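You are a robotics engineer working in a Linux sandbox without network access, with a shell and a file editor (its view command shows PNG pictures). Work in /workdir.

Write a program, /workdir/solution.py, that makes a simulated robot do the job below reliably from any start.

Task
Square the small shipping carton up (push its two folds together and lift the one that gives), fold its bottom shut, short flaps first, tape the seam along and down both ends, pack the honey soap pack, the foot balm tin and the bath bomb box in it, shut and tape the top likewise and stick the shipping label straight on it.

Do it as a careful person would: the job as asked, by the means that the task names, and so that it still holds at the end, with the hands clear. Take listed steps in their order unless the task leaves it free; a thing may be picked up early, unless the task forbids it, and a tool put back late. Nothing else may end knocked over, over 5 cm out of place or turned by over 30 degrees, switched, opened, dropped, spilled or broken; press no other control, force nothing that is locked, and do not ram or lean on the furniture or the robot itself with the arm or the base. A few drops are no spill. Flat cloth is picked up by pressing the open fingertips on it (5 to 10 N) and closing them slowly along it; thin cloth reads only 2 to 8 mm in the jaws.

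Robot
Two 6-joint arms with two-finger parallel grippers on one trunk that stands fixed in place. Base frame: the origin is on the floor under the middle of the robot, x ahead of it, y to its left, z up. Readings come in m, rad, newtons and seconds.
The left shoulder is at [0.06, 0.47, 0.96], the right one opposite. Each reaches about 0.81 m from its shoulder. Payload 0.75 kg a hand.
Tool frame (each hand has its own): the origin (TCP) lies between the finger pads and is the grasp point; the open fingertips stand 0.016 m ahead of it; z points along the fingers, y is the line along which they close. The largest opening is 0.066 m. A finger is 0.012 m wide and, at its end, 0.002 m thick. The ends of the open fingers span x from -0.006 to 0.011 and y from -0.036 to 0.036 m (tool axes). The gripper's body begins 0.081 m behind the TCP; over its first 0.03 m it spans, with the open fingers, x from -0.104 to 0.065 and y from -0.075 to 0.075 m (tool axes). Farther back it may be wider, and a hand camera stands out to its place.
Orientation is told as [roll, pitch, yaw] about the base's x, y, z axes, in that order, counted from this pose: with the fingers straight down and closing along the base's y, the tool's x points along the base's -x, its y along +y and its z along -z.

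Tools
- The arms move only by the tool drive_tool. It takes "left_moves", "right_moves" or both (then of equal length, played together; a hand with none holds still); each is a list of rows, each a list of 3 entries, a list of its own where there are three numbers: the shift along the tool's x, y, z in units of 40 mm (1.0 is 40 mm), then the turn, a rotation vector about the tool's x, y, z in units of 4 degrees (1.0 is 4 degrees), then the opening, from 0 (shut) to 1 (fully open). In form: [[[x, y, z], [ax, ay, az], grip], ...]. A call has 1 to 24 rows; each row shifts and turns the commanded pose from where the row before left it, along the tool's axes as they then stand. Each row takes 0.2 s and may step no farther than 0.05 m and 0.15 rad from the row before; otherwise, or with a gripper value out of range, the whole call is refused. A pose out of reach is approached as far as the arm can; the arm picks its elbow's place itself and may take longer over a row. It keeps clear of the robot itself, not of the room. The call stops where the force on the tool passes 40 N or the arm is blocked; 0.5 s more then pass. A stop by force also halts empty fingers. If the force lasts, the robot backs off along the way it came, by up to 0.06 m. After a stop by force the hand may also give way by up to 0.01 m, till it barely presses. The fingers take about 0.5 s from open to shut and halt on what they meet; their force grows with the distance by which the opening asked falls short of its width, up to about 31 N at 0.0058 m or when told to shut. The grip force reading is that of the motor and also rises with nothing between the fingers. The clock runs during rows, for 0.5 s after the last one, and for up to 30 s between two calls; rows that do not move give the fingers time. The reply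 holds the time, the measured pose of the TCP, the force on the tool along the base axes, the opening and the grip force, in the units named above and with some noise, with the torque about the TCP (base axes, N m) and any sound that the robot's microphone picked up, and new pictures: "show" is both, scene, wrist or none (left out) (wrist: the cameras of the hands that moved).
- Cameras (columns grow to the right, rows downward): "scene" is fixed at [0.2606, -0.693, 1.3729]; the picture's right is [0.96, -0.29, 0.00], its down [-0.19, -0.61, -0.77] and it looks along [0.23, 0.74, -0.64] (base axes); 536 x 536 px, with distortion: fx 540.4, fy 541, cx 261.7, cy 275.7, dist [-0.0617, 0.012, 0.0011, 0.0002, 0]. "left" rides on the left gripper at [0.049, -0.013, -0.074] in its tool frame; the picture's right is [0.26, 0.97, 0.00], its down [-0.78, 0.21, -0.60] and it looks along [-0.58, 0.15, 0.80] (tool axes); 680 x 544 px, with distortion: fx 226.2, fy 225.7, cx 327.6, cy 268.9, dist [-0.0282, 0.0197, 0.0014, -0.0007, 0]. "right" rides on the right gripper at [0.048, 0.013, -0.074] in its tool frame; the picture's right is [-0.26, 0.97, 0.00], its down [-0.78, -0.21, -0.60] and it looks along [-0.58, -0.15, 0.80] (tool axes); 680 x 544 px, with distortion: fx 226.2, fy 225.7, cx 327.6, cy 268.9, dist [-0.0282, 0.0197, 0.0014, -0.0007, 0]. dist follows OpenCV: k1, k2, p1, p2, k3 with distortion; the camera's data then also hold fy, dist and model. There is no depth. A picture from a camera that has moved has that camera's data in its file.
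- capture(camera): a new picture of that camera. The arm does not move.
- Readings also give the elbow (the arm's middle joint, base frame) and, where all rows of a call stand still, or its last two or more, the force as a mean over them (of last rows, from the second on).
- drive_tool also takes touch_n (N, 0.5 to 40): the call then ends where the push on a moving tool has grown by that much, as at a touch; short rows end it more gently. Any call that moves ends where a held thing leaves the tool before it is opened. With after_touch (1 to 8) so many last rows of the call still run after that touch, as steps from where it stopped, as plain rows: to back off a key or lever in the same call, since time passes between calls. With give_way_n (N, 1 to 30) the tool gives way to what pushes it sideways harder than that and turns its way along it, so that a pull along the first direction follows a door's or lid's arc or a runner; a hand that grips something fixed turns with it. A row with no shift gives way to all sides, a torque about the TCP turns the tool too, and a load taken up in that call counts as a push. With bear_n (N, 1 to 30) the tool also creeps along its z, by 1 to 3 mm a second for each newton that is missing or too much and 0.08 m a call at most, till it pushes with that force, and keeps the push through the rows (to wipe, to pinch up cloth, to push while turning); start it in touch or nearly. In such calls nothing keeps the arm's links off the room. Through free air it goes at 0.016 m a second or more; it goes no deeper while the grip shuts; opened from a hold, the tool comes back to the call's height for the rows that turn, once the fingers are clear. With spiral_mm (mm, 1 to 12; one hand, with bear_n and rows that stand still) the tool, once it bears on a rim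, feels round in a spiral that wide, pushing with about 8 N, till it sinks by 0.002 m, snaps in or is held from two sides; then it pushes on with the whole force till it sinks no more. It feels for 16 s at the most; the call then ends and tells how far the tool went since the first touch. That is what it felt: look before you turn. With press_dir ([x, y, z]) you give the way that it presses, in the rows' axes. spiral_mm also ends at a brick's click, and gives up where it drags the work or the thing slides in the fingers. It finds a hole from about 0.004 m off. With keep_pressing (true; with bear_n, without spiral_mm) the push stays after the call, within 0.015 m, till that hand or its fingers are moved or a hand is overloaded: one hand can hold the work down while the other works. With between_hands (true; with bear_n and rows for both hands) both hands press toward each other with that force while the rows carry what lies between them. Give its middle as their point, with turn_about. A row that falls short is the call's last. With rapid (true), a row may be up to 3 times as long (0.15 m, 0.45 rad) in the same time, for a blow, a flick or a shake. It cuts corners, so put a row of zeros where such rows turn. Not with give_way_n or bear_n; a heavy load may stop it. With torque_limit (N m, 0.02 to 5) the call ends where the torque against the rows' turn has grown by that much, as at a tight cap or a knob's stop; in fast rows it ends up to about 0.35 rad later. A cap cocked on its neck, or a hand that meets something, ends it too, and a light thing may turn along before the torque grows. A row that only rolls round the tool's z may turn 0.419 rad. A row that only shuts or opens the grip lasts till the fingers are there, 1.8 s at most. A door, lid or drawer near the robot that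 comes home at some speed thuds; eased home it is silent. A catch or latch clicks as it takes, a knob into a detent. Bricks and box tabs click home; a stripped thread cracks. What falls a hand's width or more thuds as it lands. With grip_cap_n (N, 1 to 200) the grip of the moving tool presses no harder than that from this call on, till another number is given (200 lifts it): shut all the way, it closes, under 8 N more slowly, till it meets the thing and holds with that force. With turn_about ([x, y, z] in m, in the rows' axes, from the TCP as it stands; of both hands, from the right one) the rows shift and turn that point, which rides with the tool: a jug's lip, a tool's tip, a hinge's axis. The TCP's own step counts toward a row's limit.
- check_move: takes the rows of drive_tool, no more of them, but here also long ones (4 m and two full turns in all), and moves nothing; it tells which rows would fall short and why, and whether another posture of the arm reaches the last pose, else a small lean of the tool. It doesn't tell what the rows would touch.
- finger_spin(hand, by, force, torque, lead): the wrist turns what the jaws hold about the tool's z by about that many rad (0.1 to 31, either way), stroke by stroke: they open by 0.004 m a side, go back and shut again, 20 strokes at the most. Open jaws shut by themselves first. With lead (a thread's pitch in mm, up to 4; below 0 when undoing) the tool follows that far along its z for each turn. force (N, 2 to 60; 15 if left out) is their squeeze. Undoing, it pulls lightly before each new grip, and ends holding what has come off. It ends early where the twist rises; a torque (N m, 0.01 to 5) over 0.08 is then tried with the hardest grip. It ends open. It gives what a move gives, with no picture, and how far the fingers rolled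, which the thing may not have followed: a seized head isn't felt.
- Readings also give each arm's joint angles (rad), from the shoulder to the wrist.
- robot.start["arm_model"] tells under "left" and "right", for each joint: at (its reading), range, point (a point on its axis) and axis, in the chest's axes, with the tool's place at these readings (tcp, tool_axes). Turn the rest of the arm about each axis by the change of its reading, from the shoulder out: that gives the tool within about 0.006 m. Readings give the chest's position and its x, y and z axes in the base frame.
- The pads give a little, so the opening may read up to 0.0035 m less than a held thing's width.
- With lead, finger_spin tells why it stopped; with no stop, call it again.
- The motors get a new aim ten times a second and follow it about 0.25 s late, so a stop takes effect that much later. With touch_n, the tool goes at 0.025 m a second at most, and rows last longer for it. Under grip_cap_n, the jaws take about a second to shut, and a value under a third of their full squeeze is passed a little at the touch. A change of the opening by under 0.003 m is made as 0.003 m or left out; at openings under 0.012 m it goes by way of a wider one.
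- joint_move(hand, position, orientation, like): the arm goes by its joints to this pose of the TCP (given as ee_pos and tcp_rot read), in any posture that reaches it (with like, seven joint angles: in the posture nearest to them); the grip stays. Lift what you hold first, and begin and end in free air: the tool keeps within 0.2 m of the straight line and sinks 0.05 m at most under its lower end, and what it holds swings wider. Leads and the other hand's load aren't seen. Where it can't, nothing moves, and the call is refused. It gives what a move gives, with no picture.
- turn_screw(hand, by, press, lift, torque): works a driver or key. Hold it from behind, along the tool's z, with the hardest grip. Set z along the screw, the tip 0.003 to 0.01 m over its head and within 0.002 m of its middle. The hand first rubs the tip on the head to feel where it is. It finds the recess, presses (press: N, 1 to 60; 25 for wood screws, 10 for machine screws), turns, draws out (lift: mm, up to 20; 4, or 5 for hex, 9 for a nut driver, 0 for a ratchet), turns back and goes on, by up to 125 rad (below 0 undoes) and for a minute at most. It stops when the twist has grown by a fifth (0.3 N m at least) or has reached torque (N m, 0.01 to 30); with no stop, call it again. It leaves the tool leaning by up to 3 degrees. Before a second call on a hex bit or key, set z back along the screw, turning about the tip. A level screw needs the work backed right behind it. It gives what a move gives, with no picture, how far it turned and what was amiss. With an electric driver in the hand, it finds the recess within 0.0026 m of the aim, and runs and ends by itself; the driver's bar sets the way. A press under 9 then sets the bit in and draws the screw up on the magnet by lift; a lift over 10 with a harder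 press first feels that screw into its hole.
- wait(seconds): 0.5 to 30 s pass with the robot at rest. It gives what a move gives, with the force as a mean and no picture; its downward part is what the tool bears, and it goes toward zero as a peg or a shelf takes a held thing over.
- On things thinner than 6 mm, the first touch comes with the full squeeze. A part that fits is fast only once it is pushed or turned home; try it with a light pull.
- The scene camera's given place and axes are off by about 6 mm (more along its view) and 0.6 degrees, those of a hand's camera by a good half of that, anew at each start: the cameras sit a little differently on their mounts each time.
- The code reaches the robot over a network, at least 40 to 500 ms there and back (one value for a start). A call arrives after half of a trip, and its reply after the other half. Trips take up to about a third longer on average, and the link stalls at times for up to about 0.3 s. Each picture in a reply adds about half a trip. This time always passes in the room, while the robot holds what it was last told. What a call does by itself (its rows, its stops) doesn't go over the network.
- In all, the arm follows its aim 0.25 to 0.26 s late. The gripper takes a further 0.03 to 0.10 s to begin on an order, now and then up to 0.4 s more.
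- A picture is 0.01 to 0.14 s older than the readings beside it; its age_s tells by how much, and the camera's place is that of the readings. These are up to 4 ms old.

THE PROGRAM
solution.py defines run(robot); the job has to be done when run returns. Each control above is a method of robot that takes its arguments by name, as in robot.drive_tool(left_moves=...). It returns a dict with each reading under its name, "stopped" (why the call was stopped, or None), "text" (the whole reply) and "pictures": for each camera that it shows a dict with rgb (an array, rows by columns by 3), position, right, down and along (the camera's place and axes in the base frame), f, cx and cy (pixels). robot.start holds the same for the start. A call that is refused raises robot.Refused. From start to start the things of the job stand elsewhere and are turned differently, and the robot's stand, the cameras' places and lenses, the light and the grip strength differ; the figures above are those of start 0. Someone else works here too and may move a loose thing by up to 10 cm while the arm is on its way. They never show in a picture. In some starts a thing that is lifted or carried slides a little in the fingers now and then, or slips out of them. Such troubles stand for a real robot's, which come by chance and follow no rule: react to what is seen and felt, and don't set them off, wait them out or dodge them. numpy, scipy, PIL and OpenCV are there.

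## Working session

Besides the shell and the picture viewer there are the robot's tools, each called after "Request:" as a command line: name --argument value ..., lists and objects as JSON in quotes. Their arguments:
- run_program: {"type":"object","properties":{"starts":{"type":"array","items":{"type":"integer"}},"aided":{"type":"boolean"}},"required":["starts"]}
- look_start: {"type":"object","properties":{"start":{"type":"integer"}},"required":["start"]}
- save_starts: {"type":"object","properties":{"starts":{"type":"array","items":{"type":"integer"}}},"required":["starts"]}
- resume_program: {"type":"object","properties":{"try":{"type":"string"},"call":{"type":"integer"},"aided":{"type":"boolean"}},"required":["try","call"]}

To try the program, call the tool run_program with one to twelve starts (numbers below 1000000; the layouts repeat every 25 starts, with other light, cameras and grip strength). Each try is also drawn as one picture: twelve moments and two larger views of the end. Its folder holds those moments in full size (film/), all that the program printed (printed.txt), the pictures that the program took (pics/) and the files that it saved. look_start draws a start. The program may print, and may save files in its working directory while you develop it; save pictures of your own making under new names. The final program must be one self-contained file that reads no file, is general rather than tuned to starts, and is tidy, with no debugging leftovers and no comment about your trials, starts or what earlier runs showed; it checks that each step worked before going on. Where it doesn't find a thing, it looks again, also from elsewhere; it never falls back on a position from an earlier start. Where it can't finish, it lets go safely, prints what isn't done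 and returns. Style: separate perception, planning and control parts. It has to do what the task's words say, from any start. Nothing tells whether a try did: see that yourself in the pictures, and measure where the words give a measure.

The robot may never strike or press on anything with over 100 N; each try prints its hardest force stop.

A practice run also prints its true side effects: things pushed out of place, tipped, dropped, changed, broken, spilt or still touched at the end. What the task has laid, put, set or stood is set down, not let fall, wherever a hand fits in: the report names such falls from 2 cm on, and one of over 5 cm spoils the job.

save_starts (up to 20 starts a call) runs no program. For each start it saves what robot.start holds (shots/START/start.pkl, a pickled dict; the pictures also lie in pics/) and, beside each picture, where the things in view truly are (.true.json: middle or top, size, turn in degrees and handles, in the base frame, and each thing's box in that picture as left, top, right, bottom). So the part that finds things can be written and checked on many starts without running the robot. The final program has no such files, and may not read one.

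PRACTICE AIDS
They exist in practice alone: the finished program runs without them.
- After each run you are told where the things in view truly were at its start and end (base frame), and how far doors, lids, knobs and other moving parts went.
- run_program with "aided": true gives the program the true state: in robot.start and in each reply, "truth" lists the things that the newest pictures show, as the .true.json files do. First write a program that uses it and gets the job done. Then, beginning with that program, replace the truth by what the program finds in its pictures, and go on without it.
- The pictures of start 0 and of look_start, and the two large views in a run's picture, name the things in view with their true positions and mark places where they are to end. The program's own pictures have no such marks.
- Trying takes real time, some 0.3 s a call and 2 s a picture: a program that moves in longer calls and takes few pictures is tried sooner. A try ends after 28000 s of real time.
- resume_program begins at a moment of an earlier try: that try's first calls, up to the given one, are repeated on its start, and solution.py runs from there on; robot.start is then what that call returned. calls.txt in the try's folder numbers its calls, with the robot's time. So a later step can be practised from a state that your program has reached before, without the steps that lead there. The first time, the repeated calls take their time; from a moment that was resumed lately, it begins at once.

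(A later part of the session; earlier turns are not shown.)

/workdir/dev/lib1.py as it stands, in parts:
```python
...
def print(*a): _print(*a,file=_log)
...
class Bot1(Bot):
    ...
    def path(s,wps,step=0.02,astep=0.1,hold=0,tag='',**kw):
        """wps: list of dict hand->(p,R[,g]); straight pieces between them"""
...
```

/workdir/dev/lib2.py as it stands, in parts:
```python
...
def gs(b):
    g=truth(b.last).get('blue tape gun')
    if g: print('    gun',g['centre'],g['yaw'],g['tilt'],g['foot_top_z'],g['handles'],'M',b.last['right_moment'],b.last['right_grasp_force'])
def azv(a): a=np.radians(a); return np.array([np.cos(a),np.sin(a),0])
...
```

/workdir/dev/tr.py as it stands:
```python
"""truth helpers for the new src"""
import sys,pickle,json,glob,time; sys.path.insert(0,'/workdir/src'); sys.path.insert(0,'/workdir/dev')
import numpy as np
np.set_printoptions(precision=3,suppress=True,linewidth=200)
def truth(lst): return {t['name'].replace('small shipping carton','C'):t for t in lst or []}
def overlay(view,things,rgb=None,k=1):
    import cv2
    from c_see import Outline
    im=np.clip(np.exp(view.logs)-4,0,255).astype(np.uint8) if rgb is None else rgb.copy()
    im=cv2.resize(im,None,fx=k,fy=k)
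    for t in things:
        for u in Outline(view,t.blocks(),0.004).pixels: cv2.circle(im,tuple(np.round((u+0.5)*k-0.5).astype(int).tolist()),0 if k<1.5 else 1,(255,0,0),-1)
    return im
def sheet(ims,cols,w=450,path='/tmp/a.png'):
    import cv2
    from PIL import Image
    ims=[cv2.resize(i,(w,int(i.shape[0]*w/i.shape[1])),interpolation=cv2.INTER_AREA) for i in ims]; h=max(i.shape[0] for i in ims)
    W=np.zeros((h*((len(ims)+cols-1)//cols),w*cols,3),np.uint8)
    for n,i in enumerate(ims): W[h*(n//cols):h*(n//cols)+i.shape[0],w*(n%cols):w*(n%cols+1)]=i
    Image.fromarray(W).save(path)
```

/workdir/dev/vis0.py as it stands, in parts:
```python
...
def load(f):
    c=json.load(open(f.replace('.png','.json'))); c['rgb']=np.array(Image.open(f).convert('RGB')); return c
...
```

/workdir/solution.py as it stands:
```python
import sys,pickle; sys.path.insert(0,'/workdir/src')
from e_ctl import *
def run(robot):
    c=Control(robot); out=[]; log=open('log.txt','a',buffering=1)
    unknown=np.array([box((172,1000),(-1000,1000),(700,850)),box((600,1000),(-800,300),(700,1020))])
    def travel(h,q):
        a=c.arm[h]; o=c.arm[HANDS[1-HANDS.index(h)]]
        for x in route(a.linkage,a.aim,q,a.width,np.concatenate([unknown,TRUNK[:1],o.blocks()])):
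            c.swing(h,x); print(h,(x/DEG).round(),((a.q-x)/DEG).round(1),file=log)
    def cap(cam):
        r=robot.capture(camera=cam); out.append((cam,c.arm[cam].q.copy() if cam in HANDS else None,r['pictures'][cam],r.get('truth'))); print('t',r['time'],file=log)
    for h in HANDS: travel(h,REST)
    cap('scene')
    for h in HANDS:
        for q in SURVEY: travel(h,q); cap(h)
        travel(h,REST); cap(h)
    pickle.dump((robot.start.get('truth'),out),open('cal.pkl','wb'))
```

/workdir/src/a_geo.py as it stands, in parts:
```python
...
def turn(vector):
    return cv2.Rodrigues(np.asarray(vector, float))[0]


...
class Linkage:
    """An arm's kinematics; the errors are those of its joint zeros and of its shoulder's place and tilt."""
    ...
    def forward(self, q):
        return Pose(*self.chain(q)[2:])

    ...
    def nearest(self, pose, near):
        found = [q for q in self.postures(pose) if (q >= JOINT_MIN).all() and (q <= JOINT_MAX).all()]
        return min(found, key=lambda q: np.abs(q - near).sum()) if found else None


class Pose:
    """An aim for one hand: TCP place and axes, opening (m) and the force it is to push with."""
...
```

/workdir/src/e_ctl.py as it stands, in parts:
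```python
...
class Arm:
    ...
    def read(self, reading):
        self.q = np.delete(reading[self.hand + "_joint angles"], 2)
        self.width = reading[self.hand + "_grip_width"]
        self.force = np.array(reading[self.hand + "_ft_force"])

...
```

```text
truly, parts that move: small shipping carton back top flap turns from 90 (shut) to 0 (open) degrees: 0 at the start, 0 to 0 on the way, 0 at the end; small shipping carton back wall turns from 90 (shut) to 0 (open) degrees: 178 at the start, 178 to 178 on the way, 178 at the end; small shipping carton front top flap turns from 90 (shut) to 0 (open) degrees: 0 at the start, 0 to 0 on the way, 0 at the end; small shipping carton left top flap turns from 90 (shut) to 0 (open) degrees: 0 at the start, 0 to 0 on the way, 0 at the end; small shipping carton left wall turns from 90 (shut) to 0 (open) degrees: 2 at the start, 2 to 2 on the way, 2 at the end; small shipping carton back bottom flap turns from 90 (shut) to 0 (open) degrees: 0 at the start, 0 to 0 on the way, 0 at the end; small shipping carton left bottom flap turns from 90 (shut) to 0 (open) degrees: 0 at the start, 0 to 0 on the way, 0 at the end; small shipping carton front bottom flap turns from 90 (shut) to 0 (open) degrees: 0 at the start, 0 to 0 on the way, 0 at the end
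Traceback (most recent call last):
  File "solution.py", line 13, in run
    cap('scene')
    ~~~^^^^^^^^^
  File "solution.py", line 11, in cap
    r=robot.capture(camera=cam); out.append((cam,c.arm[cam].q.copy() if cam in HANDS else None,r['pictures'][cam],r.get('truth'))); print('t',r['time'],file=log)
                                                                                                                                              ~^^^^^^^^
KeyError: 'time'

start 9: the program crashed; ended at 4 s after 3 calls; force stops 0; side effects: none; picture: runs/059_start9/film.png
truly, at the start (base frame, m): small shipping carton middle [0.511, -0.163, 0.742], turned -112.0 degrees; honey soap pack middle [0.459, 0.25, 0.754], turned 117.0 degrees; small shipping carton inside top [0.47, -0.147, 0.818], turned -112.0 degrees; foot balm tin middle [0.479, 0.039, 0.756], turned -75.0 degrees; bath bomb box middle [0.565, 0.243, 0.761], turned 146.0 degrees; shipping label middle [0.596, 0.081, 0.815], turned -68.0 degrees; small shipping carton back bottom flap middle [0.373, -0.27, 0.751], turned to 0.0 degrees (shut 90.0, open 0.0); small shipping carton front bottom flap middle [0.428, -0.13, 0.742], turned to 0.0 degrees (shut 90.0, open 0.0); small shipping carton left bottom flap middle [0.445, -0.099, 0.748], turned to 0.0 degrees (shut 90.0, open 0.0); small shipping carton back wall middle [0.456, -0.302, 0.751], turned to 178.0 degrees (shut 90.0, open 0.0); small shipping carton left wall middle [0.524, -0.131, 0.748], turned to 2.0 degrees (shut 90.0, open 0.0); small shipping carton back top flap middle [0.538, -0.335, 0.751], turned to 0.0 degrees (shut 90.0, open 0.0); short divider middle [0.525, 0.92, 0.762], turned -90.0 degrees;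 small shipping carton front top flap middle [0.594, -0.196, 0.742], turned to 0.0 degrees (shut 90.0, open 0.0); small shipping carton left top flap middle [0.603, -0.162, 0.748], turned to 0.0 degrees (shut 90.0, open 0.0); bamboo wall panel middle [0.525, 1.0, 0.773], turned -90.0 degrees
truly, at the end (base frame, m): small shipping carton middle [0.511, -0.163, 0.742], turned -112.0 degrees; honey soap pack middle [0.459, 0.25, 0.754], turned 117.0 degrees; small shipping carton inside top [0.47, -0.147, 0.818], turned -112.0 degrees; foot balm tin middle [0.479, 0.039, 0.756], turned -75.0 degrees; bath bomb box middle [0.565, 0.243, 0.761], turned 146.0 degrees; shipping label middle [0.596, 0.081, 0.815], turned -68.0 degrees; small shipping carton right bottom flap middle [0.364, -0.304, 0.744], turned to -0.0 degrees (shut 90.0, open 0.0); small shipping carton right wall middle [0.443, -0.335, 0.744], turned to 2.0 degrees (shut 90.0, open 0.0); small shipping carton back bottom flap middle [0.373, -0.27, 0.751], turned to 0.0 degrees (shut 90.0, open 0.0); small shipping carton back wall middle [0.456, -0.302, 0.751], turned to 178.0 degrees (shut 90.0, open 0.0); small shipping carton back top flap middle [0.538, -0.335, 0.751], turned to 0.0 degrees (shut 90.0, open 0.0); blue tape gun middle [0.563, -0.517, 0.769], turned -4.0 degrees
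truly, parts that move: small shipping carton back bottom flap turns from 90 (shut) to 0 (open) degrees: 0 at the start, 0 to 0 on the way, 0 at the end; small shipping carton front bottom flap turns from 90 (shut) to 0 (open) degrees: 0 at the start, 0 to 0 on the way, 0 at the end; small shipping carton left bottom flap turns from 90 (shut) to 0 (open) degrees: 0 at the start, 0 to 0 on the way, 0 at the end; small shipping carton back wall turns from 90 (shut) to 0 (open) degrees: 178 at the start, 178 to 178 on the way, 178 at the end; small shipping carton left wall turns from 90 (shut) to 0 (open) degrees: 2 at the start, 2 to 2 on the way, 2 at the end; small shipping carton back top flap turns from 90 (shut) to 0 (open) degrees: 0 at the start, 0 to 0 on the way, 0 at the end; small shipping carton front top flap turns from 90 (shut) to 0 (open) degrees: 0 at the start, 0 to 0 on the way, 0 at the end; small shipping carton left top flap turns from 90 (shut) to 0 (open) degrees: 0 at the start, 0 to 0 on the way, 0 at the end
Traceback (most recent call last):
  File "solution.py", line 13, in run
    cap('scene')
    ~~~^^^^^^^^^
  File "solution.py", line 11, in cap
    r=robot.capture(camera=cam); out.append((cam,c.arm[cam].q.copy() if cam in HANDS else None,r['pictures'][cam],r.get('truth'))); print('t',r['time'],file=log)
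                                                                                                                                              ~^^^^^^^^
KeyError: 'time'

start 10: the program crashed; ended at 4 s after 3 calls; force stops 0; side effects: none; picture: runs/059_start10/film.png
truly, at the start (base frame, m): small shipping carton middle [0.348, -0.21, 0.742], turned -77.0 degrees; honey soap pack middle [0.281, 0.097, 0.754], turned 72.0 degrees; small shipping carton inside top [0.305, -0.22, 0.818], turned -77.0 degrees; foot balm tin middle [0.549, -0.169, 0.756], turned 134.0 degrees; bath bomb box middle [0.386, 0.113, 0.761], turned 51.0 degrees; shipping label middle [0.495, 0.053, 0.815], turned -93.0 degrees; small shipping carton back bottom flap middle [0.295, -0.375, 0.751], turned to 0.0 degrees (shut 90.0, open 0.0); small shipping carton back wall middle [0.381, -0.356, 0.751], turned to 178.0 degrees (shut 90.0, open 0.0); label feeder middle [0.521, 0.051, 0.777], turned -93.0 degrees; small shipping carton front bottom flap middle [0.262, -0.229, 0.742], turned to 0.0 degrees (shut 90.0, open 0.0); small shipping carton back top flap middle [0.468, -0.336, 0.751], turned to 0.0 degrees (shut 90.0, open 0.0); small shipping carton left bottom flap middle [0.258, -0.194, 0.748], turned to 0.0 degrees (shut 90.0, open 0.0); small shipping carton left wall middle [0.341, -0.175, 0.748], turned to 2.0 degrees (shut 90.0, open 0.0); small shipping carton front top flap middle [0.435, -0.19, 0.742], turned to 0.0 degrees (shut 90.0, open 0.0); small shipping carton left top flap middle [0.423, -0.157, 0.748], turned to 0.0 degrees (shut 90.0, open 0.0); blue tape gun middle [0.42, -0.632, 0.769], turned 7.0 degrees
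truly, at the end (base frame, m): small shipping carton middle [0.348, -0.21, 0.742], turned -77.0 degrees; honey soap pack middle [0.281, 0.097, 0.754], turned 72.0 degrees; small shipping carton inside top [0.305, -0.22, 0.818], turned -77.0 degrees; foot balm tin middle [0.549, -0.169, 0.756], turned 134.0 degrees; bath bomb box middle [0.386, 0.113, 0.761], turned 51.0 degrees; shipping label middle [0.495, 0.053, 0.815], turned -93.0 degrees; small shipping carton back bottom flap middle [0.295, -0.375, 0.751], turned to 0.0 degrees (shut 90.0, open 0.0); small shipping carton back wall middle [0.381, -0.356, 0.751], turned to 178.0 degrees (shut 90.0, open 0.0); small shipping carton back top flap middle [0.468, -0.336, 0.751], turned to 0.0 degrees (shut 90.0, open 0.0); blue tape gun middle [0.42, -0.632, 0.769], turned 7.0 degrees; small shipping carton front bottom flap middle [0.262, -0.229, 0.742], turned to 0.0 degrees (shut 90.0, open 0.0); small shipping carton left bottom flap middle [0.258, -0.194, 0.748], turned to 0.0 degrees (shut 90.0, open 0.0); small shipping carton left wall middle [0.341, -0.175, 0.748], turned to 2.0 degrees (shut 90.0, open 0.0); small shipping carton front top flap middle [0.435, -0.19, 0.742], turned to 0.0 degrees (shut 90.0, open 0.0)
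truly, parts that move: small shipping carton back bottom flap turns from 90 (shut) to 0 (open) degrees: 0 at the start, 0 to 0 on the way, 0 at the end; small shipping carton back wall turns from 90 (shut) to 0 (open) degrees: 178 at the start, 178 to 178 on the way, 178 at the end; small shipping carton front bottom flap turns from 90 (shut) to 0 (open) degrees: 0 at the start, 0 to 0 on the way, 0 at the end; small shipping carton back top flap turns from 90 (shut) to 0 (open) degrees: 0 at the start, 0 to 0 on the way, 0 at the end; small shipping carton left bottom flap turns from 90 (shut) to 0 (open) degrees: 0 at the start, 0 to 0 on the way, 0 at the end; small shipping carton left wall turns from 90 (shut) to 0 (open) degrees: 2 at the start, 2 to 2 on the way, 2 at the end; small shipping carton front top flap turns from 90 (shut) to 0 (open) degrees: 0 at the start, 0 to 0 on the way, 0 at the end; small shipping carton left top flap turns from 90 (shut) to 0 (open) degrees: 0 at the start, 0 to 0 on the way, 0 at the end
Traceback (most recent call last):
  File "solution.py", line 13, in run
    cap('scene')
    ~~~^^^^^^^^^
  File "solution.py", line 11, in cap
    r=robot.capture(camera=cam); out.append((cam,c.arm[cam].q.copy() if cam in HANDS else None,r['pictures'][cam],r.get('truth'))); print('t',r['time'],file=log)
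                                                                                                                                              ~^^^^^^^^
KeyError: 'time'

start 11: the program crashed; ended at 4 s after 3 calls; force stops 0; side effects: none; picture: runs/059_start11/film.png
truly, at the start (base frame, m): small shipping carton middle [0.308, -0.136, 0.742], turned -69.0 degrees; honey soap pack middle [0.302, 0.186, 0.754], turned 66.0 degrees; small shipping carton inside top [0.267, -0.153, 0.818], turned -69.0 degrees; foot balm tin middle [0.411, 0.065, 0.756], turned 78.0 degrees; bath bomb box middle [0.399, 0.168, 0.761], turned 129.0 degrees; shipping label middle [0.536, 0.133, 0.815], turned -87.0 degrees; small shipping carton left wall middle [0.295, -0.104, 0.748], turned to 2.0 degrees (shut 90.0, open 0.0); small shipping carton back wall middle [0.363, -0.276, 0.751], turned to 178.0 degrees (shut 90.0, open 0.0); small shipping carton left bottom flap middle [0.216, -0.135, 0.748], turned to 0.0 degrees (shut 90.0, open 0.0); small shipping carton front bottom flap middle [0.225, -0.169, 0.742], turned to 0.0 degrees (shut 90.0, open 0.0); small shipping carton back bottom flap middle [0.28, -0.308, 0.751], turned to 0.0 degrees (shut 90.0, open 0.0); small shipping carton left top flap middle [0.374, -0.073, 0.748], turned to 0.0 degrees (shut 90.0, open 0.0); small shipping carton front top flap middle [0.391, -0.104, 0.742], turned to 0.0 degrees (shut 90.0, open 0.0); small shipping carton back top flap middle [0.445, -0.244, 0.751], turned to 0.0 degrees (shut 90.0, open 0.0); label feeder middle [0.562, 0.134, 0.777], turned -87.0 degrees; leaflet middle [0.661, -0.219, 0.873], turned -91.0 degrees
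truly, at the end (base frame, m): small shipping carton middle [0.308, -0.136, 0.742], turned -69.0 degrees; honey soap pack middle [0.302, 0.186, 0.754], turned 66.0 degrees; small shipping carton inside top [0.267, -0.153, 0.818], turned -69.0 degrees; foot balm tin middle [0.411, 0.065, 0.756], turned 78.0 degrees; bath bomb box middle [0.399, 0.168, 0.761], turned 129.0 degrees; shipping label middle [0.536, 0.133, 0.815], turned -87.0 degrees; small shipping carton back bottom flap middle [0.28, -0.308, 0.751], turned to 0.0 degrees (shut 90.0, open 0.0); small shipping carton back wall middle [0.363, -0.276, 0.751], turned to 178.0 degrees (shut 90.0, open 0.0); blue tape gun middle [0.496, -0.566, 0.769], turned 20.0 degrees; small shipping carton back top flap middle [0.445, -0.244, 0.751], turned to 0.0 degrees (shut 90.0, open 0.0)
truly, parts that move: small shipping carton left wall turns from 90 (shut) to 0 (open) degrees: 2 at the start, 2 to 2 on the way, 2 at the end; small shipping carton back wall turns from 90 (shut) to 0 (open) degrees: 178 at the start, 178 to 178 on the way, 178 at the end; small shipping carton left bottom flap turns from 90 (shut) to 0 (open) degrees: 0 at the start, 0 to 0 on the way, 0 at the end; small shipping carton front bottom flap turns from 90 (shut) to 0 (open) degrees: 0 at the start, 0 to 0 on the way, 0 at the end; small shipping carton back bottom flap turns from 90 (shut) to 0 (open) degrees: 0 at the start, 0 to 0 on the way, 0 at the end; small shipping carton left top flap turns from 90 (shut) to 0 (open) degrees: 0 at the start, 0 to 0 on the way, 0 at the end; small shipping carton front top flap turns from 90 (shut) to 0 (open) degrees: 0 at the start, 0 to 0 on the way, 0 at the end; small shipping carton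 back top flap turns from 90 (shut) to 0 (open) degrees: 0 at the start, 0 to 0 on the way, 0 at the end
Traceback (most recent call last):
  File "solution.py", line 13, in run
    cap('scene')
    ~~~^^^^^^^^^
  File "solution.py", line 11, in cap
    r=robot.capture(camera=cam); out.append((cam,c.arm[cam].q.copy() if cam in HANDS else None,r['pictures'][cam],r.get('truth'))); print('t',r['time'],file=log)
                                                                                                                                              ~^^^^^^^^
KeyError: 'time'

start 16: the program crashed; ended at 4 s after 3 calls; force stops 0; side effects: none; picture: runs/059_start16/film.png
truly, at the start (base frame, m): small shipping carton middle [0.384, -0.177, 0.742], turned -75.0 degrees; honey soap pack middle [0.38, 0.146, 0.754], turned 56.0 degrees; small shipping carton inside top [0.341, -0.188, 0.818], turned -75.0 degrees; foot balm tin middle [0.399, 0.015, 0.756], turned 31.0 degrees; bath bomb box middle [0.575, -0.165, 0.761], turned -1.0 degrees; shipping label middle [0.559, 0.199, 0.815], turned -126.0 degrees; small shipping carton left wall middle [0.375, -0.143, 0.748], turned to 2.0 degrees (shut 90.0, open 0.0); small shipping carton left bottom flap middle [0.293, -0.165, 0.748], turned to 0.0 degrees (shut 90.0, open 0.0); small shipping carton front bottom flap middle [0.298, -0.2, 0.742], turned to 0.0 degrees (shut 90.0, open 0.0); small shipping carton left top flap middle [0.457, -0.121, 0.748], turned to 0.0 degrees (shut 90.0, open 0.0); small shipping carton front top flap middle [0.47, -0.153, 0.742], turned to 0.0 degrees (shut 90.0, open 0.0); small shipping carton back wall middle [0.423, -0.321, 0.751], turned to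 178.0 degrees (shut 90.0, open 0.0); small shipping carton back bottom flap middle [0.337, -0.345, 0.751], turned to 0.0 degrees (shut 90.0, open 0.0); small shipping carton back top flap middle [0.509, -0.298, 0.751], turned to 0.0 degrees (shut 90.0, open 0.0); blue tape gun middle [0.503, -0.479, 0.769], turned 20.0 degrees; label feeder middle [0.58, 0.184, 0.777], turned -126.0 degrees
truly, at the end (base frame, m): small shipping carton middle [0.384, -0.177, 0.742], turned -75.0 degrees; honey soap pack middle [0.38, 0.146, 0.754], turned 56.0 degrees; small shipping carton inside top [0.341, -0.188, 0.818], turned -75.0 degrees; foot balm tin middle [0.399, 0.015, 0.756], turned 31.0 degrees; bath bomb box middle [0.575, -0.165, 0.761], turned -1.0 degrees; shipping label middle [0.559, 0.199, 0.815], turned -126.0 degrees; small shipping carton back bottom flap middle [0.337, -0.345, 0.751], turned to 0.0 degrees (shut 90.0, open 0.0); small shipping carton back wall middle [0.423, -0.321, 0.751], turned to 178.0 degrees (shut 90.0, open 0.0); blue tape gun middle [0.503, -0.479, 0.769], turned 20.0 degrees; small shipping carton back top flap middle [0.509, -0.298, 0.751], turned to 0.0 degrees (shut 90.0, open 0.0); small shipping carton front bottom flap middle [0.298, -0.2, 0.742], turned to 0.0 degrees (shut 90.0, open 0.0); small shipping carton left bottom flap middle [0.293, -0.165, 0.748], turned to 0.0 degrees (shut 90.0, open 0.0)
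truly, parts that move: small shipping carton left wall turns from 90 (shut) to 0 (open) degrees: 2 at the start, 2 to 2 on the way, 2 at the end; small shipping carton left bottom flap turns from 90 (shut) to 0 (open) degrees: 0 at the start, 0 to 0 on the way, 0 at the end; small shipping carton front bottom flap turns from 90 (shut) to 0 (open) degrees: 0 at the start, 0 to 0 on the way, 0 at the end; small shipping carton left top flap turns from 90 (shut) to 0 (open) degrees: 0 at the start, 0 to 0 on the way, 0 at the end; small shipping carton front top flap turns from 90 (shut) to 0 (open) degrees: 0 at the start, 0 to 0 on the way, 0 at the end; small shipping carton back wall turns from 90 (shut) to 0 (open) degrees: 178 at the start, 178 to 178 on the way, 178 at the end; small shipping carton back bottom flap turns from 90 (shut) to 0 (open) degrees: 0 at the start, 0 to 0 on the way, 0 at the end; small shipping carton back top flap turns from 90 (shut) to 0 (open) degrees: 0 at the start, 0 to 0 on the way, 0 at the end
Traceback (most recent call last):
  File "solution.py", line 13, in run
    cap('scene')
    ~~~^^^^^^^^^
  File "solution.py", line 11, in cap
    r=robot.capture(camera=cam); out.append((cam,c.arm[cam].q.copy() if cam in HANDS else None,r['pictures'][cam],r.get('truth'))); print('t',r['time'],file=log)
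                                                                                                                                              ~^^^^^^^^
KeyError: 'time'

start 18: the program crashed; ended at 4 s after 3 calls; force stops 0; side effects: none; picture: runs/059_start18/film.png
truly, at the start (base frame, m): small shipping carton middle [0.453, -0.266, 0.742], turned -23.0 degrees; honey soap pack middle [0.423, 0.132, 0.754], turned 119.0 degrees; small shipping carton inside top [0.435, -0.307, 0.818], turned -23.0 degrees; foot balm tin middle [0.374, -0.065, 0.756], turned -134.0 degrees; bath bomb box middle [0.379, 0.036, 0.761], turned 95.0 degrees; shipping label middle [0.572, -0.024, 0.815], turned -101.0 degrees; small shipping carton left bottom flap middle [0.387, -0.331, 0.748], turned to 0.0 degrees (shut 90.0, open 0.0); small shipping carton left wall middle [0.42, -0.252, 0.748], turned to 2.0 degrees (shut 90.0, open 0.0); small shipping carton front bottom flap middle [0.418, -0.348, 0.742], turned to 0.0 degrees (shut 90.0, open 0.0); small shipping carton left top flap middle [0.453, -0.174, 0.748], turned to 0.0 degrees (shut 90.0, open 0.0); small shipping carton front top flap middle [0.487, -0.184, 0.742], turned to 0.0 degrees (shut 90.0, open 0.0); small shipping carton back bottom flap middle [0.557, -0.406, 0.751], turned to 0.0 degrees (shut 90.0, open 0.0); small shipping carton back wall middle [0.591, -0.324, 0.751], turned to 178.0 degrees (shut 90.0, open 0.0); small shipping carton back top flap middle [0.625, -0.242, 0.751], turned to 0.0 degrees (shut 90.0, open 0.0); label feeder middle [0.597, -0.029, 0.777], turned -101.0 degrees
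truly, at the end (base frame, m): small shipping carton middle [0.453, -0.266, 0.742], turned -23.0 degrees; honey soap pack middle [0.423, 0.132, 0.754], turned 119.0 degrees; small shipping carton inside top [0.435, -0.307, 0.818], turned -23.0 degrees; foot balm tin middle [0.374, -0.065, 0.756], turned -134.0 degrees; bath bomb box middle [0.379, 0.036, 0.761], turned 95.0 degrees; shipping label middle [0.572, -0.024, 0.815], turned -101.0 degrees; small shipping carton left bottom flap middle [0.387, -0.331, 0.748], turned to 0.0 degrees (shut 90.0, open 0.0); small shipping carton front bottom flap middle [0.418, -0.348, 0.742], turned to 0.0 degrees (shut 90.0, open 0.0); small shipping carton left wall middle [0.42, -0.252, 0.748], turned to 2.0 degrees (shut 90.0, open 0.0); small shipping carton back bottom flap middle [0.557, -0.406, 0.751], turned to 0.0 degrees (shut 90.0, open 0.0); blue tape gun middle [0.493, -0.626, 0.769], turned -2.0 degrees; small shipping carton back wall middle [0.591, -0.324, 0.751], turned to 178.0 degrees (shut 90.0, open 0.0)
truly, parts that move: small shipping carton left bottom flap turns from 90 (shut) to 0 (open) degrees: 0 at the start, 0 to 0 on the way, 0 at the end; small shipping carton left wall turns from 90 (shut) to 0 (open) degrees: 2 at the start, 2 to 2 on the way, 2 at the end; small shipping carton front bottom flap turns from 90 (shut) to 0 (open) degrees: 0 at the start, 0 to 0 on the way, 0 at the end; small shipping carton left top flap turns from 90 (shut) to 0 (open) degrees: 0 at the start, 0 to 0 on the way, 0 at the end; small shipping carton front top flap turns from 90 (shut) to 0 (open) degrees: 0 at the start, 0 to 0 on the way, 0 at the end; small shipping carton back bottom flap turns from 90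 (shut) to 0 (open) degrees: 0 at the start, 0 to 0 on the way, 0 at the end; small shipping carton back wall turns from 90 (shut) to 0 (open) degrees: 178 at the start, 178 to 178 on the way, 178 at the end; small shipping carton back top flap turns from 90 (shut) to 0 (open) degrees: 0 at the start, 0 to 0 on the way, 0 at the end
Traceback (most recent call last):
  File "solution.py", line 13, in run
    cap('scene')
    ~~~^^^^^^^^^
  File "solution.py", line 11, in cap
    r=robot.capture(camera=cam); out.append((cam,c.arm[cam].q.copy() if cam in HANDS else None,r['pictures'][cam],r.get('truth'))); print('t',r['time'],file=log)
                                                                                                                                              ~^^^^^^^^
KeyError: 'time'

start 22: the program crashed; ended at 4 s after 3 calls; force stops 0; side effects: none; picture: runs/059_start22/film.png
truly, at the start (base frame, m): small shipping carton middle [0.36, -0.25, 0.742], turned -73.0 degrees; honey soap pack middle [0.302, 0.173, 0.754], turned -173.0 degrees; small shipping carton inside top [0.318, -0.263, 0.818], turned -73.0 degrees; foot balm tin middle [0.417, 0.165, 0.756], turned 135.0 degrees; bath bomb box middle [0.33, 0.012, 0.761], turned -98.0 degrees; shipping label middle [0.527, 0.004, 0.815], turned -93.0 degrees; small shipping carton left wall middle [0.35, -0.216, 0.748], turned to 2.0 degrees (shut 90.0, open 0.0); small shipping carton left bottom flap middle [0.269, -0.241, 0.748], turned to 0.0 degrees (shut 90.0, open 0.0); small shipping carton front bottom flap middle [0.275, -0.276, 0.742], turned to 0.0 degrees (shut 90.0, open 0.0); small shipping carton left top flap middle [0.431, -0.191, 0.748],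 turned to 0.0 degrees (shut 90.0, open 0.0); small shipping carton front top flap middle [0.445, -0.224, 0.742], turned to 0.0 degrees (shut 90.0, open 0.0); small shipping carton back wall middle [0.404, -0.393, 0.751], turned to 178.0 degrees (shut 90.0, open 0.0); small shipping carton back bottom flap middle [0.319, -0.419, 0.751], turned to 0.0 degrees (shut 90.0, open 0.0); small shipping carton back top flap middle [0.489, -0.367, 0.751], turned to 0.0 degrees (shut 90.0, open 0.0); leaflet middle [0.669, -0.289, 0.873], turned -89.0 degrees; label feeder middle [0.553, 0.002, 0.777], turned -93.0 degrees
truly, at the end (base frame, m): small shipping carton middle [0.36, -0.25, 0.742], turned -73.0 degrees; honey soap pack middle [0.302, 0.173, 0.754], turned -173.0 degrees; small shipping carton inside top [0.318, -0.263, 0.818], turned -73.0 degrees; foot balm tin middle [0.417, 0.165, 0.756], turned 135.0 degrees; bath bomb box middle [0.33, 0.012, 0.761], turned -98.0 degrees; shipping label middle [0.527, 0.004, 0.815], turned -93.0 degrees; small shipping carton back bottom flap middle [0.319, -0.419, 0.751], turned to 0.0 degrees (shut 90.0, open 0.0); small shipping carton back wall middle [0.404, -0.393, 0.751], turned to 178.0 degrees (shut 90.0, open 0.0); blue tape gun middle [0.411, -0.633, 0.769], turned 22.0 degrees; small shipping carton back top flap middle [0.489, -0.367, 0.751], turned to 0.0 degrees (shut 90.0, open 0.0); small shipping carton front bottom flap middle [0.275, -0.276, 0.742], turned to 0.0 degrees (shut 90.0, open 0.0); small shipping carton left bottom flap middle [0.269, -0.241, 0.748], turned to 0.0 degrees (shut 90.0, open 0.0); small shipping carton left wall middle [0.35, -0.216, 0.748], turned to 2.0 degrees (shut 90.0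, open 0.0); small shipping carton front top flap middle [0.445, -0.224, 0.742], turned to 0.0 degrees (shut 90.0, open 0.0); small shipping carton left top flap middle [0.431, -0.191, 0.748], turned to 0.0 degrees (shut 90.0, open 0.0)
truly, parts that move: small shipping carton left wall turns from 90 (shut) to 0 (open) degrees: 2 at the start, 2 to 2 on the way, 2 at the end; small shipping carton left bottom flap turns from 90 (shut) to 0 (open) degrees: 0 at the start, 0 to 0 on the way, 0 at the end; small shipping carton front bottom flap turns from 90 (shut) to 0 (open) degrees: 0 at the start, 0 to 0 on the way, 0 at the end; small shipping carton left top flap turns from 90 (shut) to 0 (open) degrees: 0 at the start, 0 to 0 on the way, 0 at the end; small shipping carton front top flap turns from 90 (shut) to 0 (open) degrees: 0 at the start, 0 to 0 on the way, 0 at the end; small shipping carton back wall turns from 90 (shut) to 0 (open) degrees: 178 at the start, 178 to 178 on the way, 178 at the end; small shipping carton back bottom flap turns from 90 (shut) to 0 (open) degrees: 0 at the start, 0 to 0 on the way, 0 at the end; small shipping carton back top flap turns from 90 (shut) to 0 (open) degrees: 0 at the start, 0 to 0 on the way, 0 at the end
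Traceback (most recent call last):
  File "solution.py", line 13, in run
    cap('scene')
    ~~~^^^^^^^^^
  File "solution.py", line 11, in cap
    r=robot.capture(camera=cam); out.append((cam,c.arm[cam].q.copy() if cam in HANDS else None,r['pictures'][cam],r.get('truth'))); print('t',r['time'],file=log)
                                                                                                                                              ~^^^^^^^^
KeyError: 'time'

start 23: the program crashed; ended at 4 s after 3 calls; force stops 0; side effects: none; picture: runs/059_start23/film.png
truly, at the start (base frame, m): honey soap pack middle [0.324, 0.055, 0.754], turned 82.0 degrees; small shipping carton inside top [0.245, -0.268, 0.818], turned -90.0 degrees; foot balm tin middle [0.443, 0.112, 0.756], turned 151.0 degrees; bath bomb box middle [0.415, -0.082, 0.761], turned 15.0 degrees; shipping label middle [0.508, -0.089, 0.815], turned -77.0 degrees; green brush cup middle [0.5, 0.795, 0.777], turned -90.0 degrees; short divider middle [0.375, 0.82, 0.762], turned -90.0 degrees; small shipping carton back top flap middle [0.379, -0.417, 0.751], turned to 0.0 degrees (shut 90.0, open 0.0); short divider middle [0.375, 0.86, 0.762], turned -90.0 degrees; small shipping carton back wall middle [0.291, -0.418, 0.751], turned to 178.0 degrees (shut 90.0, open 0.0); blue tape gun middle [0.435, -0.573, 0.769], turned 8.0 degrees; bamboo wall panel middle [0.375, 0.9, 0.773], turned -90.0 degrees; small shipping carton front top flap middle [0.378, -0.267, 0.742], turned to 0.0 degrees (shut 90.0, open 0.0); small shipping carton back bottom flap middle [0.202, -0.418, 0.751], turned to 0.0 degrees (shut 90.0, open 0.0); small shipping carton left top flap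 middle [0.374, -0.232, 0.748], turned to 0.0 degrees (shut 90.0, open 0.0); long slotted block middle [0.375, 0.905, 0.747], turned -90.0 degrees
truly, at the end (base frame, m): honey soap pack middle [0.324, 0.055, 0.754], turned 82.0 degrees; small shipping carton inside top [0.245, -0.268, 0.818], turned -90.0 degrees; foot balm tin middle [0.443, 0.112, 0.756], turned 151.0 degrees; bath bomb box middle [0.415, -0.082, 0.761], turned 15.0 degrees; shipping label middle [0.508, -0.089, 0.815], turned -77.0 degrees; small shipping carton back wall middle [0.291, -0.418, 0.751], turned to 178.0 degrees (shut 90.0, open 0.0); small shipping carton back top flap middle [0.379, -0.417, 0.751], turned to 0.0 degrees (shut 90.0, open 0.0); small shipping carton back bottom flap middle [0.202, -0.418, 0.751], turned to 0.0 degrees (shut 90.0, open 0.0); blue tape gun middle [0.435, -0.573, 0.769], turned 8.0 degrees; small shipping carton front top flap middle [0.378, -0.267, 0.742], turned to 0.0 degrees (shut 90.0, open 0.0); small shipping carton left wall middle [0.289, -0.233, 0.748], turned to 2.0 degrees (shut 90.0, open 0.0); small shipping carton left top flap middle [0.374, -0.232, 0.748], turned to 0.0 degrees (shut 90.0, open 0.0); small shipping carton front bottom flap middle [0.201, -0.268, 0.742], turned to 0.0 degrees (shut 90.0, open 0.0); small shipping carton left bottom flap middle [0.204, -0.233, 0.748], turned to 0.0 degrees (shut 90.0, open 0.0)
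truly, parts that move: small shipping carton back top flap turns from 90 (shut) to 0 (open) degrees: 0 at the start, 0 to 0 on the way, 0 at the end; small shipping carton back wall turns from 90 (shut) to 0 (open) degrees: 178 at the start, 178 to 178 on the way, 178 at the end; small shipping carton front top flap turns from 90 (shut) to 0 (open) degrees: 0 at the start, 0 to 0 on the way, 0 at the end; small shipping carton back bottom flap turns from 90 (shut) to 0 (open) degrees: 0 at the start, 0 to 0 on the way, 0 at the end; small shipping carton left top flap turns from 90 (shut) to 0 (open) degrees: 0 at the start, 0 to 0 on the way, 0 at the end; small shipping carton left wall turns from 90 (shut) to 0 (open) degrees: 2 at the start, 2 to 2 on the way, 2 at the end; small shipping carton front bottom flap turns from 90 (shut) to 0 (open) degrees: 0 at the start, 0 to 0 on the way, 0 at the end; small shipping carton left bottom flap turns from 90 (shut) to 0 (open) degrees: 0 at the start, 0 to 0 on the way, 0 at the end
Traceback (most recent call last):
  File "solution.py", line 13, in run
    cap('scene')
    ~~~^^^^^^^^^
  File "solution.py", line 11, in cap
    r=robot.capture(camera=cam); out.append((cam,c.arm[cam].q.copy() if cam in HANDS else None,r['pictures'][cam],r.get('truth'))); print('t',r['time'],file=log)
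                                                                                                                                              ~^^^^^^^^
KeyError: 'time'
```

```bash
cd /workdir; sed -i "s/; print('t',r\['time'\],file=log)//" solution.py
cat > dev/mock.py <<'E'
"""kinematic stand-in for the robot: no physics, start pictures only"""
import sys,pickle; sys.path.insert(0,'/workdir/dev')
from tr import *
from e_ctl import *
class Mock:
    class Refused(Exception): pass
    def __init__(s,start):
        s.start=pickle.load(open(f'/workdir/shots/{start%25}/start.pkl','rb')); s.t=0; s.calls=0; s.pics=0
        s.q={h:np.delete(s.start[h+'_joint angles'],2) for h in HANDS}; s.w={h:OPEN for h in HANDS}; s.L={h:Linkage(h) for h in HANDS}
        s.cmd={h:s.L[h].forward(s.q[h]) for h in HANDS}; s.control=None
    def reply(s):
        r={'stopped':None,'text':'','time':s.t}; s.calls+=1
        for h in HANDS:
            q=s.control.arm[h].aim if s.control else s.q[h]
            r[h+'_joint angles']=np.insert(q,2,0).tolist(); r[h+'_grip_width']=s.w[h]; r[h+'_ft_force']=[0,0,0]; r[h+'_grasp_force']=0
        return r
    def drive_tool(s,**k):
        n={len(k[h+'_moves']) for h in HANDS if h+'_moves' in k}; assert len(n)==1 and 1<=min(n)<=24,n
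        for h in HANDS:
            for sh,tw,g in k.get(h+'_moves',[]):
                assert np.linalg.norm(sh)*0.04<=0.05 and np.linalg.norm(tw)*4*DEG<=0.15 and 0<=g<=1
                c=s.cmd[h]; s.cmd[h]=c=Pose(c.p+c.R@np.array(sh)*0.04,c.R@turn(np.array(tw)*4*DEG)); s.w[h]=g*OPEN
                q=s.L[h].nearest(c,s.q[h])
                if q is None: print('   mock: command out of reach',h,c.p)
                else: s.q[h]=q
        s.t+=0.2*min(n)+0.8; return s.reply()
    def joint_move(s,hand,position,orientation,like):
        s.q[hand]=np.delete(like,2); s.cmd[hand]=s.L[hand].forward(s.q[hand]); s.t+=2.5; return s.reply()
    def wait(s,seconds): s.t+=seconds; return s.reply()
    def capture(s,camera): s.pics+=1; return {'pictures':s.start['pictures']}
E
mkdir -p /tmp/dry; cd /tmp/dry; python3 -c "
import sys; sys.path.insert(0,'/workdir/dev')
from mock import *
import runpy
m=Mock(1); runpy.run_path('/workdir/solution.py')['run'](m); print(m.t,m.calls)"
```

```text
72.5 29
```

Request:
run_program --starts '[9,18,23,11]' --aided true

```text
start 9: the program ran to its end; ended at 72 s after 48 calls; force stops 0; side effects: none; picture: runs/060_start9/film.png
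truly, at the start (base frame, m): small shipping carton middle [0.511, -0.163, 0.742], turned -112.0 degrees; honey soap pack middle [0.459, 0.25, 0.754], turned 117.0 degrees; small shipping carton inside top [0.47, -0.147, 0.818], turned -112.0 degrees; foot balm tin middle [0.479, 0.039, 0.756], turned -75.0 degrees; bath bomb box middle [0.565, 0.243, 0.761], turned 146.0 degrees; shipping label middle [0.596, 0.081, 0.815], turned -68.0 degrees; small shipping carton back bottom flap middle [0.373, -0.27, 0.751], turned to 0.0 degrees (shut 90.0, open 0.0); small shipping carton front bottom flap middle [0.428, -0.13, 0.742], turned to 0.0 degrees (shut 90.0, open 0.0); small shipping carton left bottom flap middle [0.445, -0.099, 0.748], turned to 0.0 degrees (shut 90.0, open 0.0); small shipping carton back wall middle [0.456, -0.302, 0.751], turned to 178.0 degrees (shut 90.0, open 0.0); small shipping carton left wall middle [0.524, -0.131, 0.748], turned to 2.0 degrees (shut 90.0, open 0.0); small shipping carton back top flap middle [0.538, -0.335, 0.751], turned to 0.0 degrees (shut 90.0, open 0.0); short divider middle [0.525, 0.92, 0.762], turned -90.0 degrees; small shipping carton front top flap middle [0.594, -0.196, 0.742], turned to 0.0 degrees (shut 90.0, open 0.0); small shipping carton left top flap middle [0.603, -0.162, 0.748], turned to 0.0 degrees (shut 90.0, open 0.0); bamboo wall panel middle [0.525, 1.0, 0.773], turned -90.0 degrees
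truly, at the end (base frame, m): small shipping carton middle [0.511, -0.163, 0.742], turned -112.0 degrees; honey soap pack middle [0.459, 0.25, 0.754], turned 117.0 degrees; small shipping carton inside top [0.47, -0.147, 0.818], turned -112.0 degrees; foot balm tin middle [0.479, 0.039, 0.756], turned -75.0 degrees; bath bomb box middle [0.565, 0.243, 0.761], turned 146.0 degrees; shipping label middle [0.596, 0.081, 0.815], turned -68.0 degrees; small shipping carton right bottom flap middle [0.364, -0.304, 0.744], turned to -0.0 degrees (shut 90.0, open 0.0); small shipping carton right wall middle [0.443, -0.335, 0.744], turned to 2.0 degrees (shut 90.0, open 0.0); small shipping carton back bottom flap middle [0.373, -0.27, 0.751], turned to 0.0 degrees (shut 90.0, open 0.0); small shipping carton back wall middle [0.456, -0.302, 0.751], turned to 178.0 degrees (shut 90.0, open 0.0); small shipping carton back top flap middle [0.538, -0.335, 0.751], turned to 0.0 degrees (shut 90.0, open 0.0); blue tape gun middle [0.563, -0.517, 0.769], turned -4.0 degrees
truly, parts that move: small shipping carton back bottom flap turns from 90 (shut) to 0 (open) degrees: 0 at the start, 0 to 0 on the way, 0 at the end; small shipping carton front bottom flap turns from 90 (shut) to 0 (open) degrees: 0 at the start, 0 to 0 on the way, 0 at the end; small shipping carton left bottom flap turns from 90 (shut) to 0 (open) degrees: 0 at the start, 0 to 0 on the way, 0 at the end; small shipping carton back wall turns from 90 (shut) to 0 (open) degrees: 178 at the start, 178 to 178 on the way, 178 at the end; small shipping carton left wall turns from 90 (shut) to 0 (open) degrees: 2 at the start, 2 to 2 on the way, 2 at the end; small shipping carton back top flap turns from 90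 (shut) to 0 (open) degrees: 0 at the start, 0 to 0 on the way, 0 at the end; small shipping carton front top flap turns from 90 (shut) to 0 (open) degrees: 0 at the start, 0 to 0 on the way, 0 at the end; small shipping carton left top flap turns from 90 (shut) to 0 (open) degrees: 0 at the start, 0 to 0 on the way, 0 at the end

start 18: the program ran to its end; ended at 70 s after 48 calls; force stops 0; side effects: none; picture: runs/060_start18/film.png
truly, at the start (base frame, m): small shipping carton middle [0.453, -0.266, 0.742], turned -23.0 degrees; honey soap pack middle [0.423, 0.132, 0.754], turned 119.0 degrees; small shipping carton inside top [0.435, -0.307, 0.818], turned -23.0 degrees; foot balm tin middle [0.374, -0.065, 0.756], turned -134.0 degrees; bath bomb box middle [0.379, 0.036, 0.761], turned 95.0 degrees; shipping label middle [0.572, -0.024, 0.815], turned -101.0 degrees; small shipping carton left bottom flap middle [0.387, -0.331, 0.748], turned to 0.0 degrees (shut 90.0, open 0.0); small shipping carton left wall middle [0.42, -0.252, 0.748], turned to 2.0 degrees (shut 90.0, open 0.0); small shipping carton front bottom flap middle [0.418, -0.348, 0.742], turned to 0.0 degrees (shut 90.0, open 0.0); small shipping carton left top flap middle [0.453, -0.174, 0.748], turned to 0.0 degrees (shut 90.0, open 0.0); small shipping carton front top flap middle [0.487, -0.184, 0.742], turned to 0.0 degrees (shut 90.0, open 0.0); small shipping carton back bottom flap middle [0.557, -0.406, 0.751], turned to 0.0 degrees (shut 90.0, open 0.0); small shipping carton back wall middle [0.591, -0.324, 0.751], turned to 178.0 degrees (shut 90.0, open 0.0); small shipping carton back top flap middle [0.625, -0.242, 0.751], turned to 0.0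 degrees (shut 90.0, open 0.0); label feeder middle [0.597, -0.029, 0.777], turned -101.0 degrees
truly, at the end (base frame, m): small shipping carton middle [0.453, -0.266, 0.742], turned -23.0 degrees; honey soap pack middle [0.423, 0.132, 0.754], turned 119.0 degrees; small shipping carton inside top [0.435, -0.307, 0.818], turned -23.0 degrees; foot balm tin middle [0.374, -0.065, 0.756], turned -134.0 degrees; bath bomb box middle [0.379, 0.036, 0.761], turned 95.0 degrees; shipping label middle [0.572, -0.024, 0.815], turned -101.0 degrees; small shipping carton left bottom flap middle [0.387, -0.331, 0.748], turned to 0.0 degrees (shut 90.0, open 0.0); small shipping carton front bottom flap middle [0.418, -0.348, 0.742], turned to 0.0 degrees (shut 90.0, open 0.0); small shipping carton left wall middle [0.42, -0.252, 0.748], turned to 2.0 degrees (shut 90.0, open 0.0); small shipping carton back bottom flap middle [0.557, -0.406, 0.751], turned to 0.0 degrees (shut 90.0, open 0.0); blue tape gun middle [0.493, -0.626, 0.769], turned -2.0 degrees; small shipping carton back wall middle [0.591, -0.324, 0.751], turned to 178.0 degrees (shut 90.0, open 0.0)
truly, parts that move: small shipping carton left bottom flap turns from 90 (shut) to 0 (open) degrees: 0 at the start, 0 to 0 on the way, 0 at the end; small shipping carton left wall turns from 90 (shut) to 0 (open) degrees: 2 at the start, 2 to 2 on the way, 2 at the end; small shipping carton front bottom flap turns from 90 (shut) to 0 (open) degrees: 0 at the start, 0 to 0 on the way, 0 at the end; small shipping carton left top flap turns from 90 (shut) to 0 (open) degrees: 0 at the start, 0 to 0 on the way, 0 at the end; small shipping carton front top flap turns from 90 (shut) to 0 (open) degrees: 0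 at the start, 0 to 0 on the way, 0 at the end; small shipping carton back bottom flap turns from 90 (shut) to 0 (open) degrees: 0 at the start, 0 to 0 on the way, 0 at the end; small shipping carton back wall turns from 90 (shut) to 0 (open) degrees: 178 at the start, 178 to 178 on the way, 178 at the end; small shipping carton back top flap turns from 90 (shut) to 0 (open) degrees: 0 at the start, 0 to 0 on the way, 0 at the end

start 23: the program ran to its end; ended at 72 s after 48 calls; force stops 0; side effects: none; picture: runs/060_start23/film.png
truly, at the start (base frame, m): honey soap pack middle [0.324, 0.055, 0.754], turned 82.0 degrees; small shipping carton inside top [0.245, -0.268, 0.818], turned -90.0 degrees; foot balm tin middle [0.443, 0.112, 0.756], turned 151.0 degrees; bath bomb box middle [0.415, -0.082, 0.761], turned 15.0 degrees; shipping label middle [0.508, -0.089, 0.815], turned -77.0 degrees; green brush cup middle [0.5, 0.795, 0.777], turned -90.0 degrees; short divider middle [0.375, 0.82, 0.762], turned -90.0 degrees; small shipping carton back top flap middle [0.379, -0.417, 0.751], turned to 0.0 degrees (shut 90.0, open 0.0); short divider middle [0.375, 0.86, 0.762], turned -90.0 degrees; small shipping carton back wall middle [0.291, -0.418, 0.751], turned to 178.0 degrees (shut 90.0, open 0.0); blue tape gun middle [0.435, -0.573, 0.769], turned 8.0 degrees; bamboo wall panel middle [0.375, 0.9, 0.773], turned -90.0 degrees; small shipping carton front top flap middle [0.378, -0.267, 0.742], turned to 0.0 degrees (shut 90.0, open 0.0); small shipping carton back bottom flap middle [0.202, -0.418, 0.751], turned to 0.0 degrees (shut 90.0, open 0.0); small shipping carton left top flap middle [0.374, -0.232, 0.748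], turned to 0.0 degrees (shut 90.0, open 0.0); long slotted block middle [0.375, 0.905, 0.747], turned -90.0 degrees
truly, at the end (base frame, m): honey soap pack middle [0.324, 0.055, 0.754], turned 82.0 degrees; small shipping carton inside top [0.245, -0.268, 0.818], turned -90.0 degrees; foot balm tin middle [0.443, 0.112, 0.756], turned 151.0 degrees; bath bomb box middle [0.415, -0.082, 0.761], turned 15.0 degrees; shipping label middle [0.508, -0.089, 0.815], turned -77.0 degrees; small shipping carton back wall middle [0.291, -0.418, 0.751], turned to 178.0 degrees (shut 90.0, open 0.0); small shipping carton back top flap middle [0.379, -0.417, 0.751], turned to 0.0 degrees (shut 90.0, open 0.0); small shipping carton back bottom flap middle [0.202, -0.418, 0.751], turned to 0.0 degrees (shut 90.0, open 0.0); blue tape gun middle [0.435, -0.573, 0.769], turned 8.0 degrees; small shipping carton front top flap middle [0.378, -0.267, 0.742], turned to 0.0 degrees (shut 90.0, open 0.0); small shipping carton left wall middle [0.289, -0.233, 0.748], turned to 2.0 degrees (shut 90.0, open 0.0); small shipping carton left top flap middle [0.374, -0.232, 0.748], turned to 0.0 degrees (shut 90.0, open 0.0); small shipping carton front bottom flap middle [0.201, -0.268, 0.742], turned to 0.0 degrees (shut 90.0, open 0.0); small shipping carton left bottom flap middle [0.204, -0.233, 0.748], turned to 0.0 degrees (shut 90.0, open 0.0)
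truly, parts that move: small shipping carton back top flap turns from 90 (shut) to 0 (open) degrees: 0 at the start, 0 to 0 on the way, 0 at the end; small shipping carton back wall turns from 90 (shut) to 0 (open) degrees: 178 at the start, 178 to 178 on the way, 178 at the end; small shipping carton front top flap turns from 90 (shut) to 0 (open) degrees: 0 at the start, 0 to 0 on the way, 0 at the end; small shipping carton back bottom flap turns from 90 (shut) to 0 (open) degrees: 0 at the start, 0 to 0 on the way, 0 at the end; small shipping carton left top flap turns from 90 (shut) to 0 (open) degrees: 0 at the start, 0 to 0 on the way, 0 at the end; small shipping carton left wall turns from 90 (shut) to 0 (open) degrees: 2 at the start, 2 to 2 on the way, 2 at the end; small shipping carton front bottom flap turns from 90 (shut) to 0 (open) degrees: 0 at the start, 0 to 0 on the way, 0 at the end; small shipping carton left bottom flap turns from 90 (shut) to 0 (open) degrees: 0 at the start, 0 to 0 on the way, 0 at the end

start 11: the program ran to its end; ended at 73 s after 48 calls; force stops 0; side effects: none; picture: runs/060_start11/film.png
truly, at the start (base frame, m): small shipping carton middle [0.308, -0.136, 0.742], turned -69.0 degrees; honey soap pack middle [0.302, 0.186, 0.754], turned 66.0 degrees; small shipping carton inside top [0.267, -0.153, 0.818], turned -69.0 degrees; foot balm tin middle [0.411, 0.065, 0.756], turned 78.0 degrees; bath bomb box middle [0.399, 0.168, 0.761], turned 129.0 degrees; shipping label middle [0.536, 0.133, 0.815], turned -87.0 degrees; small shipping carton left wall middle [0.295, -0.104, 0.748], turned to 2.0 degrees (shut 90.0, open 0.0); small shipping carton back wall middle [0.363, -0.276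, 0.751], turned to 178.0 degrees (shut 90.0, open 0.0); small shipping carton left bottom flap middle [0.216, -0.135, 0.748], turned to 0.0 degrees (shut 90.0, open 0.0); small shipping carton front bottom flap middle [0.225, -0.169, 0.742], turned to 0.0 degrees (shut 90.0, open 0.0); small shipping carton back bottom flap middle [0.28, -0.308, 0.751], turned to 0.0 degrees (shut 90.0, open 0.0); small shipping carton left top flap middle [0.374, -0.073, 0.748], turned to 0.0 degrees (shut 90.0, open 0.0); small shipping carton front top flap middle [0.391, -0.104, 0.742], turned to 0.0 degrees (shut 90.0, open 0.0); small shipping carton back top flap middle [0.445, -0.244, 0.751], turned to 0.0 degrees (shut 90.0, open 0.0); label feeder middle [0.562, 0.134, 0.777], turned -87.0 degrees; leaflet middle [0.661, -0.219, 0.873], turned -91.0 degrees
truly, at the end (base frame, m): honey soap pack middle [0.302, 0.186, 0.754], turned 66.0 degrees; small shipping carton inside top [0.267, -0.153, 0.818], turned -69.0 degrees; foot balm tin middle [0.411, 0.065, 0.756], turned 78.0 degrees; bath bomb box middle [0.399, 0.168, 0.761], turned 129.0 degrees; shipping label middle [0.536, 0.133, 0.815], turned -87.0 degrees; small shipping carton back bottom flap middle [0.28, -0.308, 0.751], turned to 0.0 degrees (shut 90.0, open 0.0); small shipping carton back wall middle [0.363, -0.276, 0.751], turned to 178.0 degrees (shut 90.0, open 0.0); blue tape gun middle [0.496, -0.566, 0.769], turned 20.0 degrees; small shipping carton back top flap middle [0.445, -0.244, 0.751], turned to 0.0 degrees (shut 90.0, open 0.0)
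truly, parts that move: small shipping carton left wall turns from 90 (shut) to 0 (open) degrees: 2 at the start, 2 to 2 on the way, 2 at the end; small shipping carton back wall turns from 90 (shut) to 0 (open) degrees: 178 at the start, 178 to 178 on the way, 178 at the end; small shipping carton left bottom flap turns from 90 (shut) to 0 (open) degrees: 0 at the start, 0 to 0 on the way, 0 at the end; small shipping carton front bottom flap turns from 90 (shut) to 0 (open) degrees: 0 at the start, 0 to 0 on the way, 0 at the end; small shipping carton back bottom flap turns from 90 (shut) to 0 (open) degrees: 0 at the start, 0 to 0 on the way, 0 at the end; small shipping carton left top flap turns from 90 (shut) to 0 (open) degrees: 0 at the start, 0 to 0 on the way, 0 at the end; small shipping carton front top flap turns from 90 (shut) to 0 (open) degrees: 0 at the start, 0 to 0 on the way, 0 at the end; small shipping carton back top flap turns from 90 (shut) to 0 (open) degrees: 0 at the start, 0 to 0 on the way, 0 at the end
```

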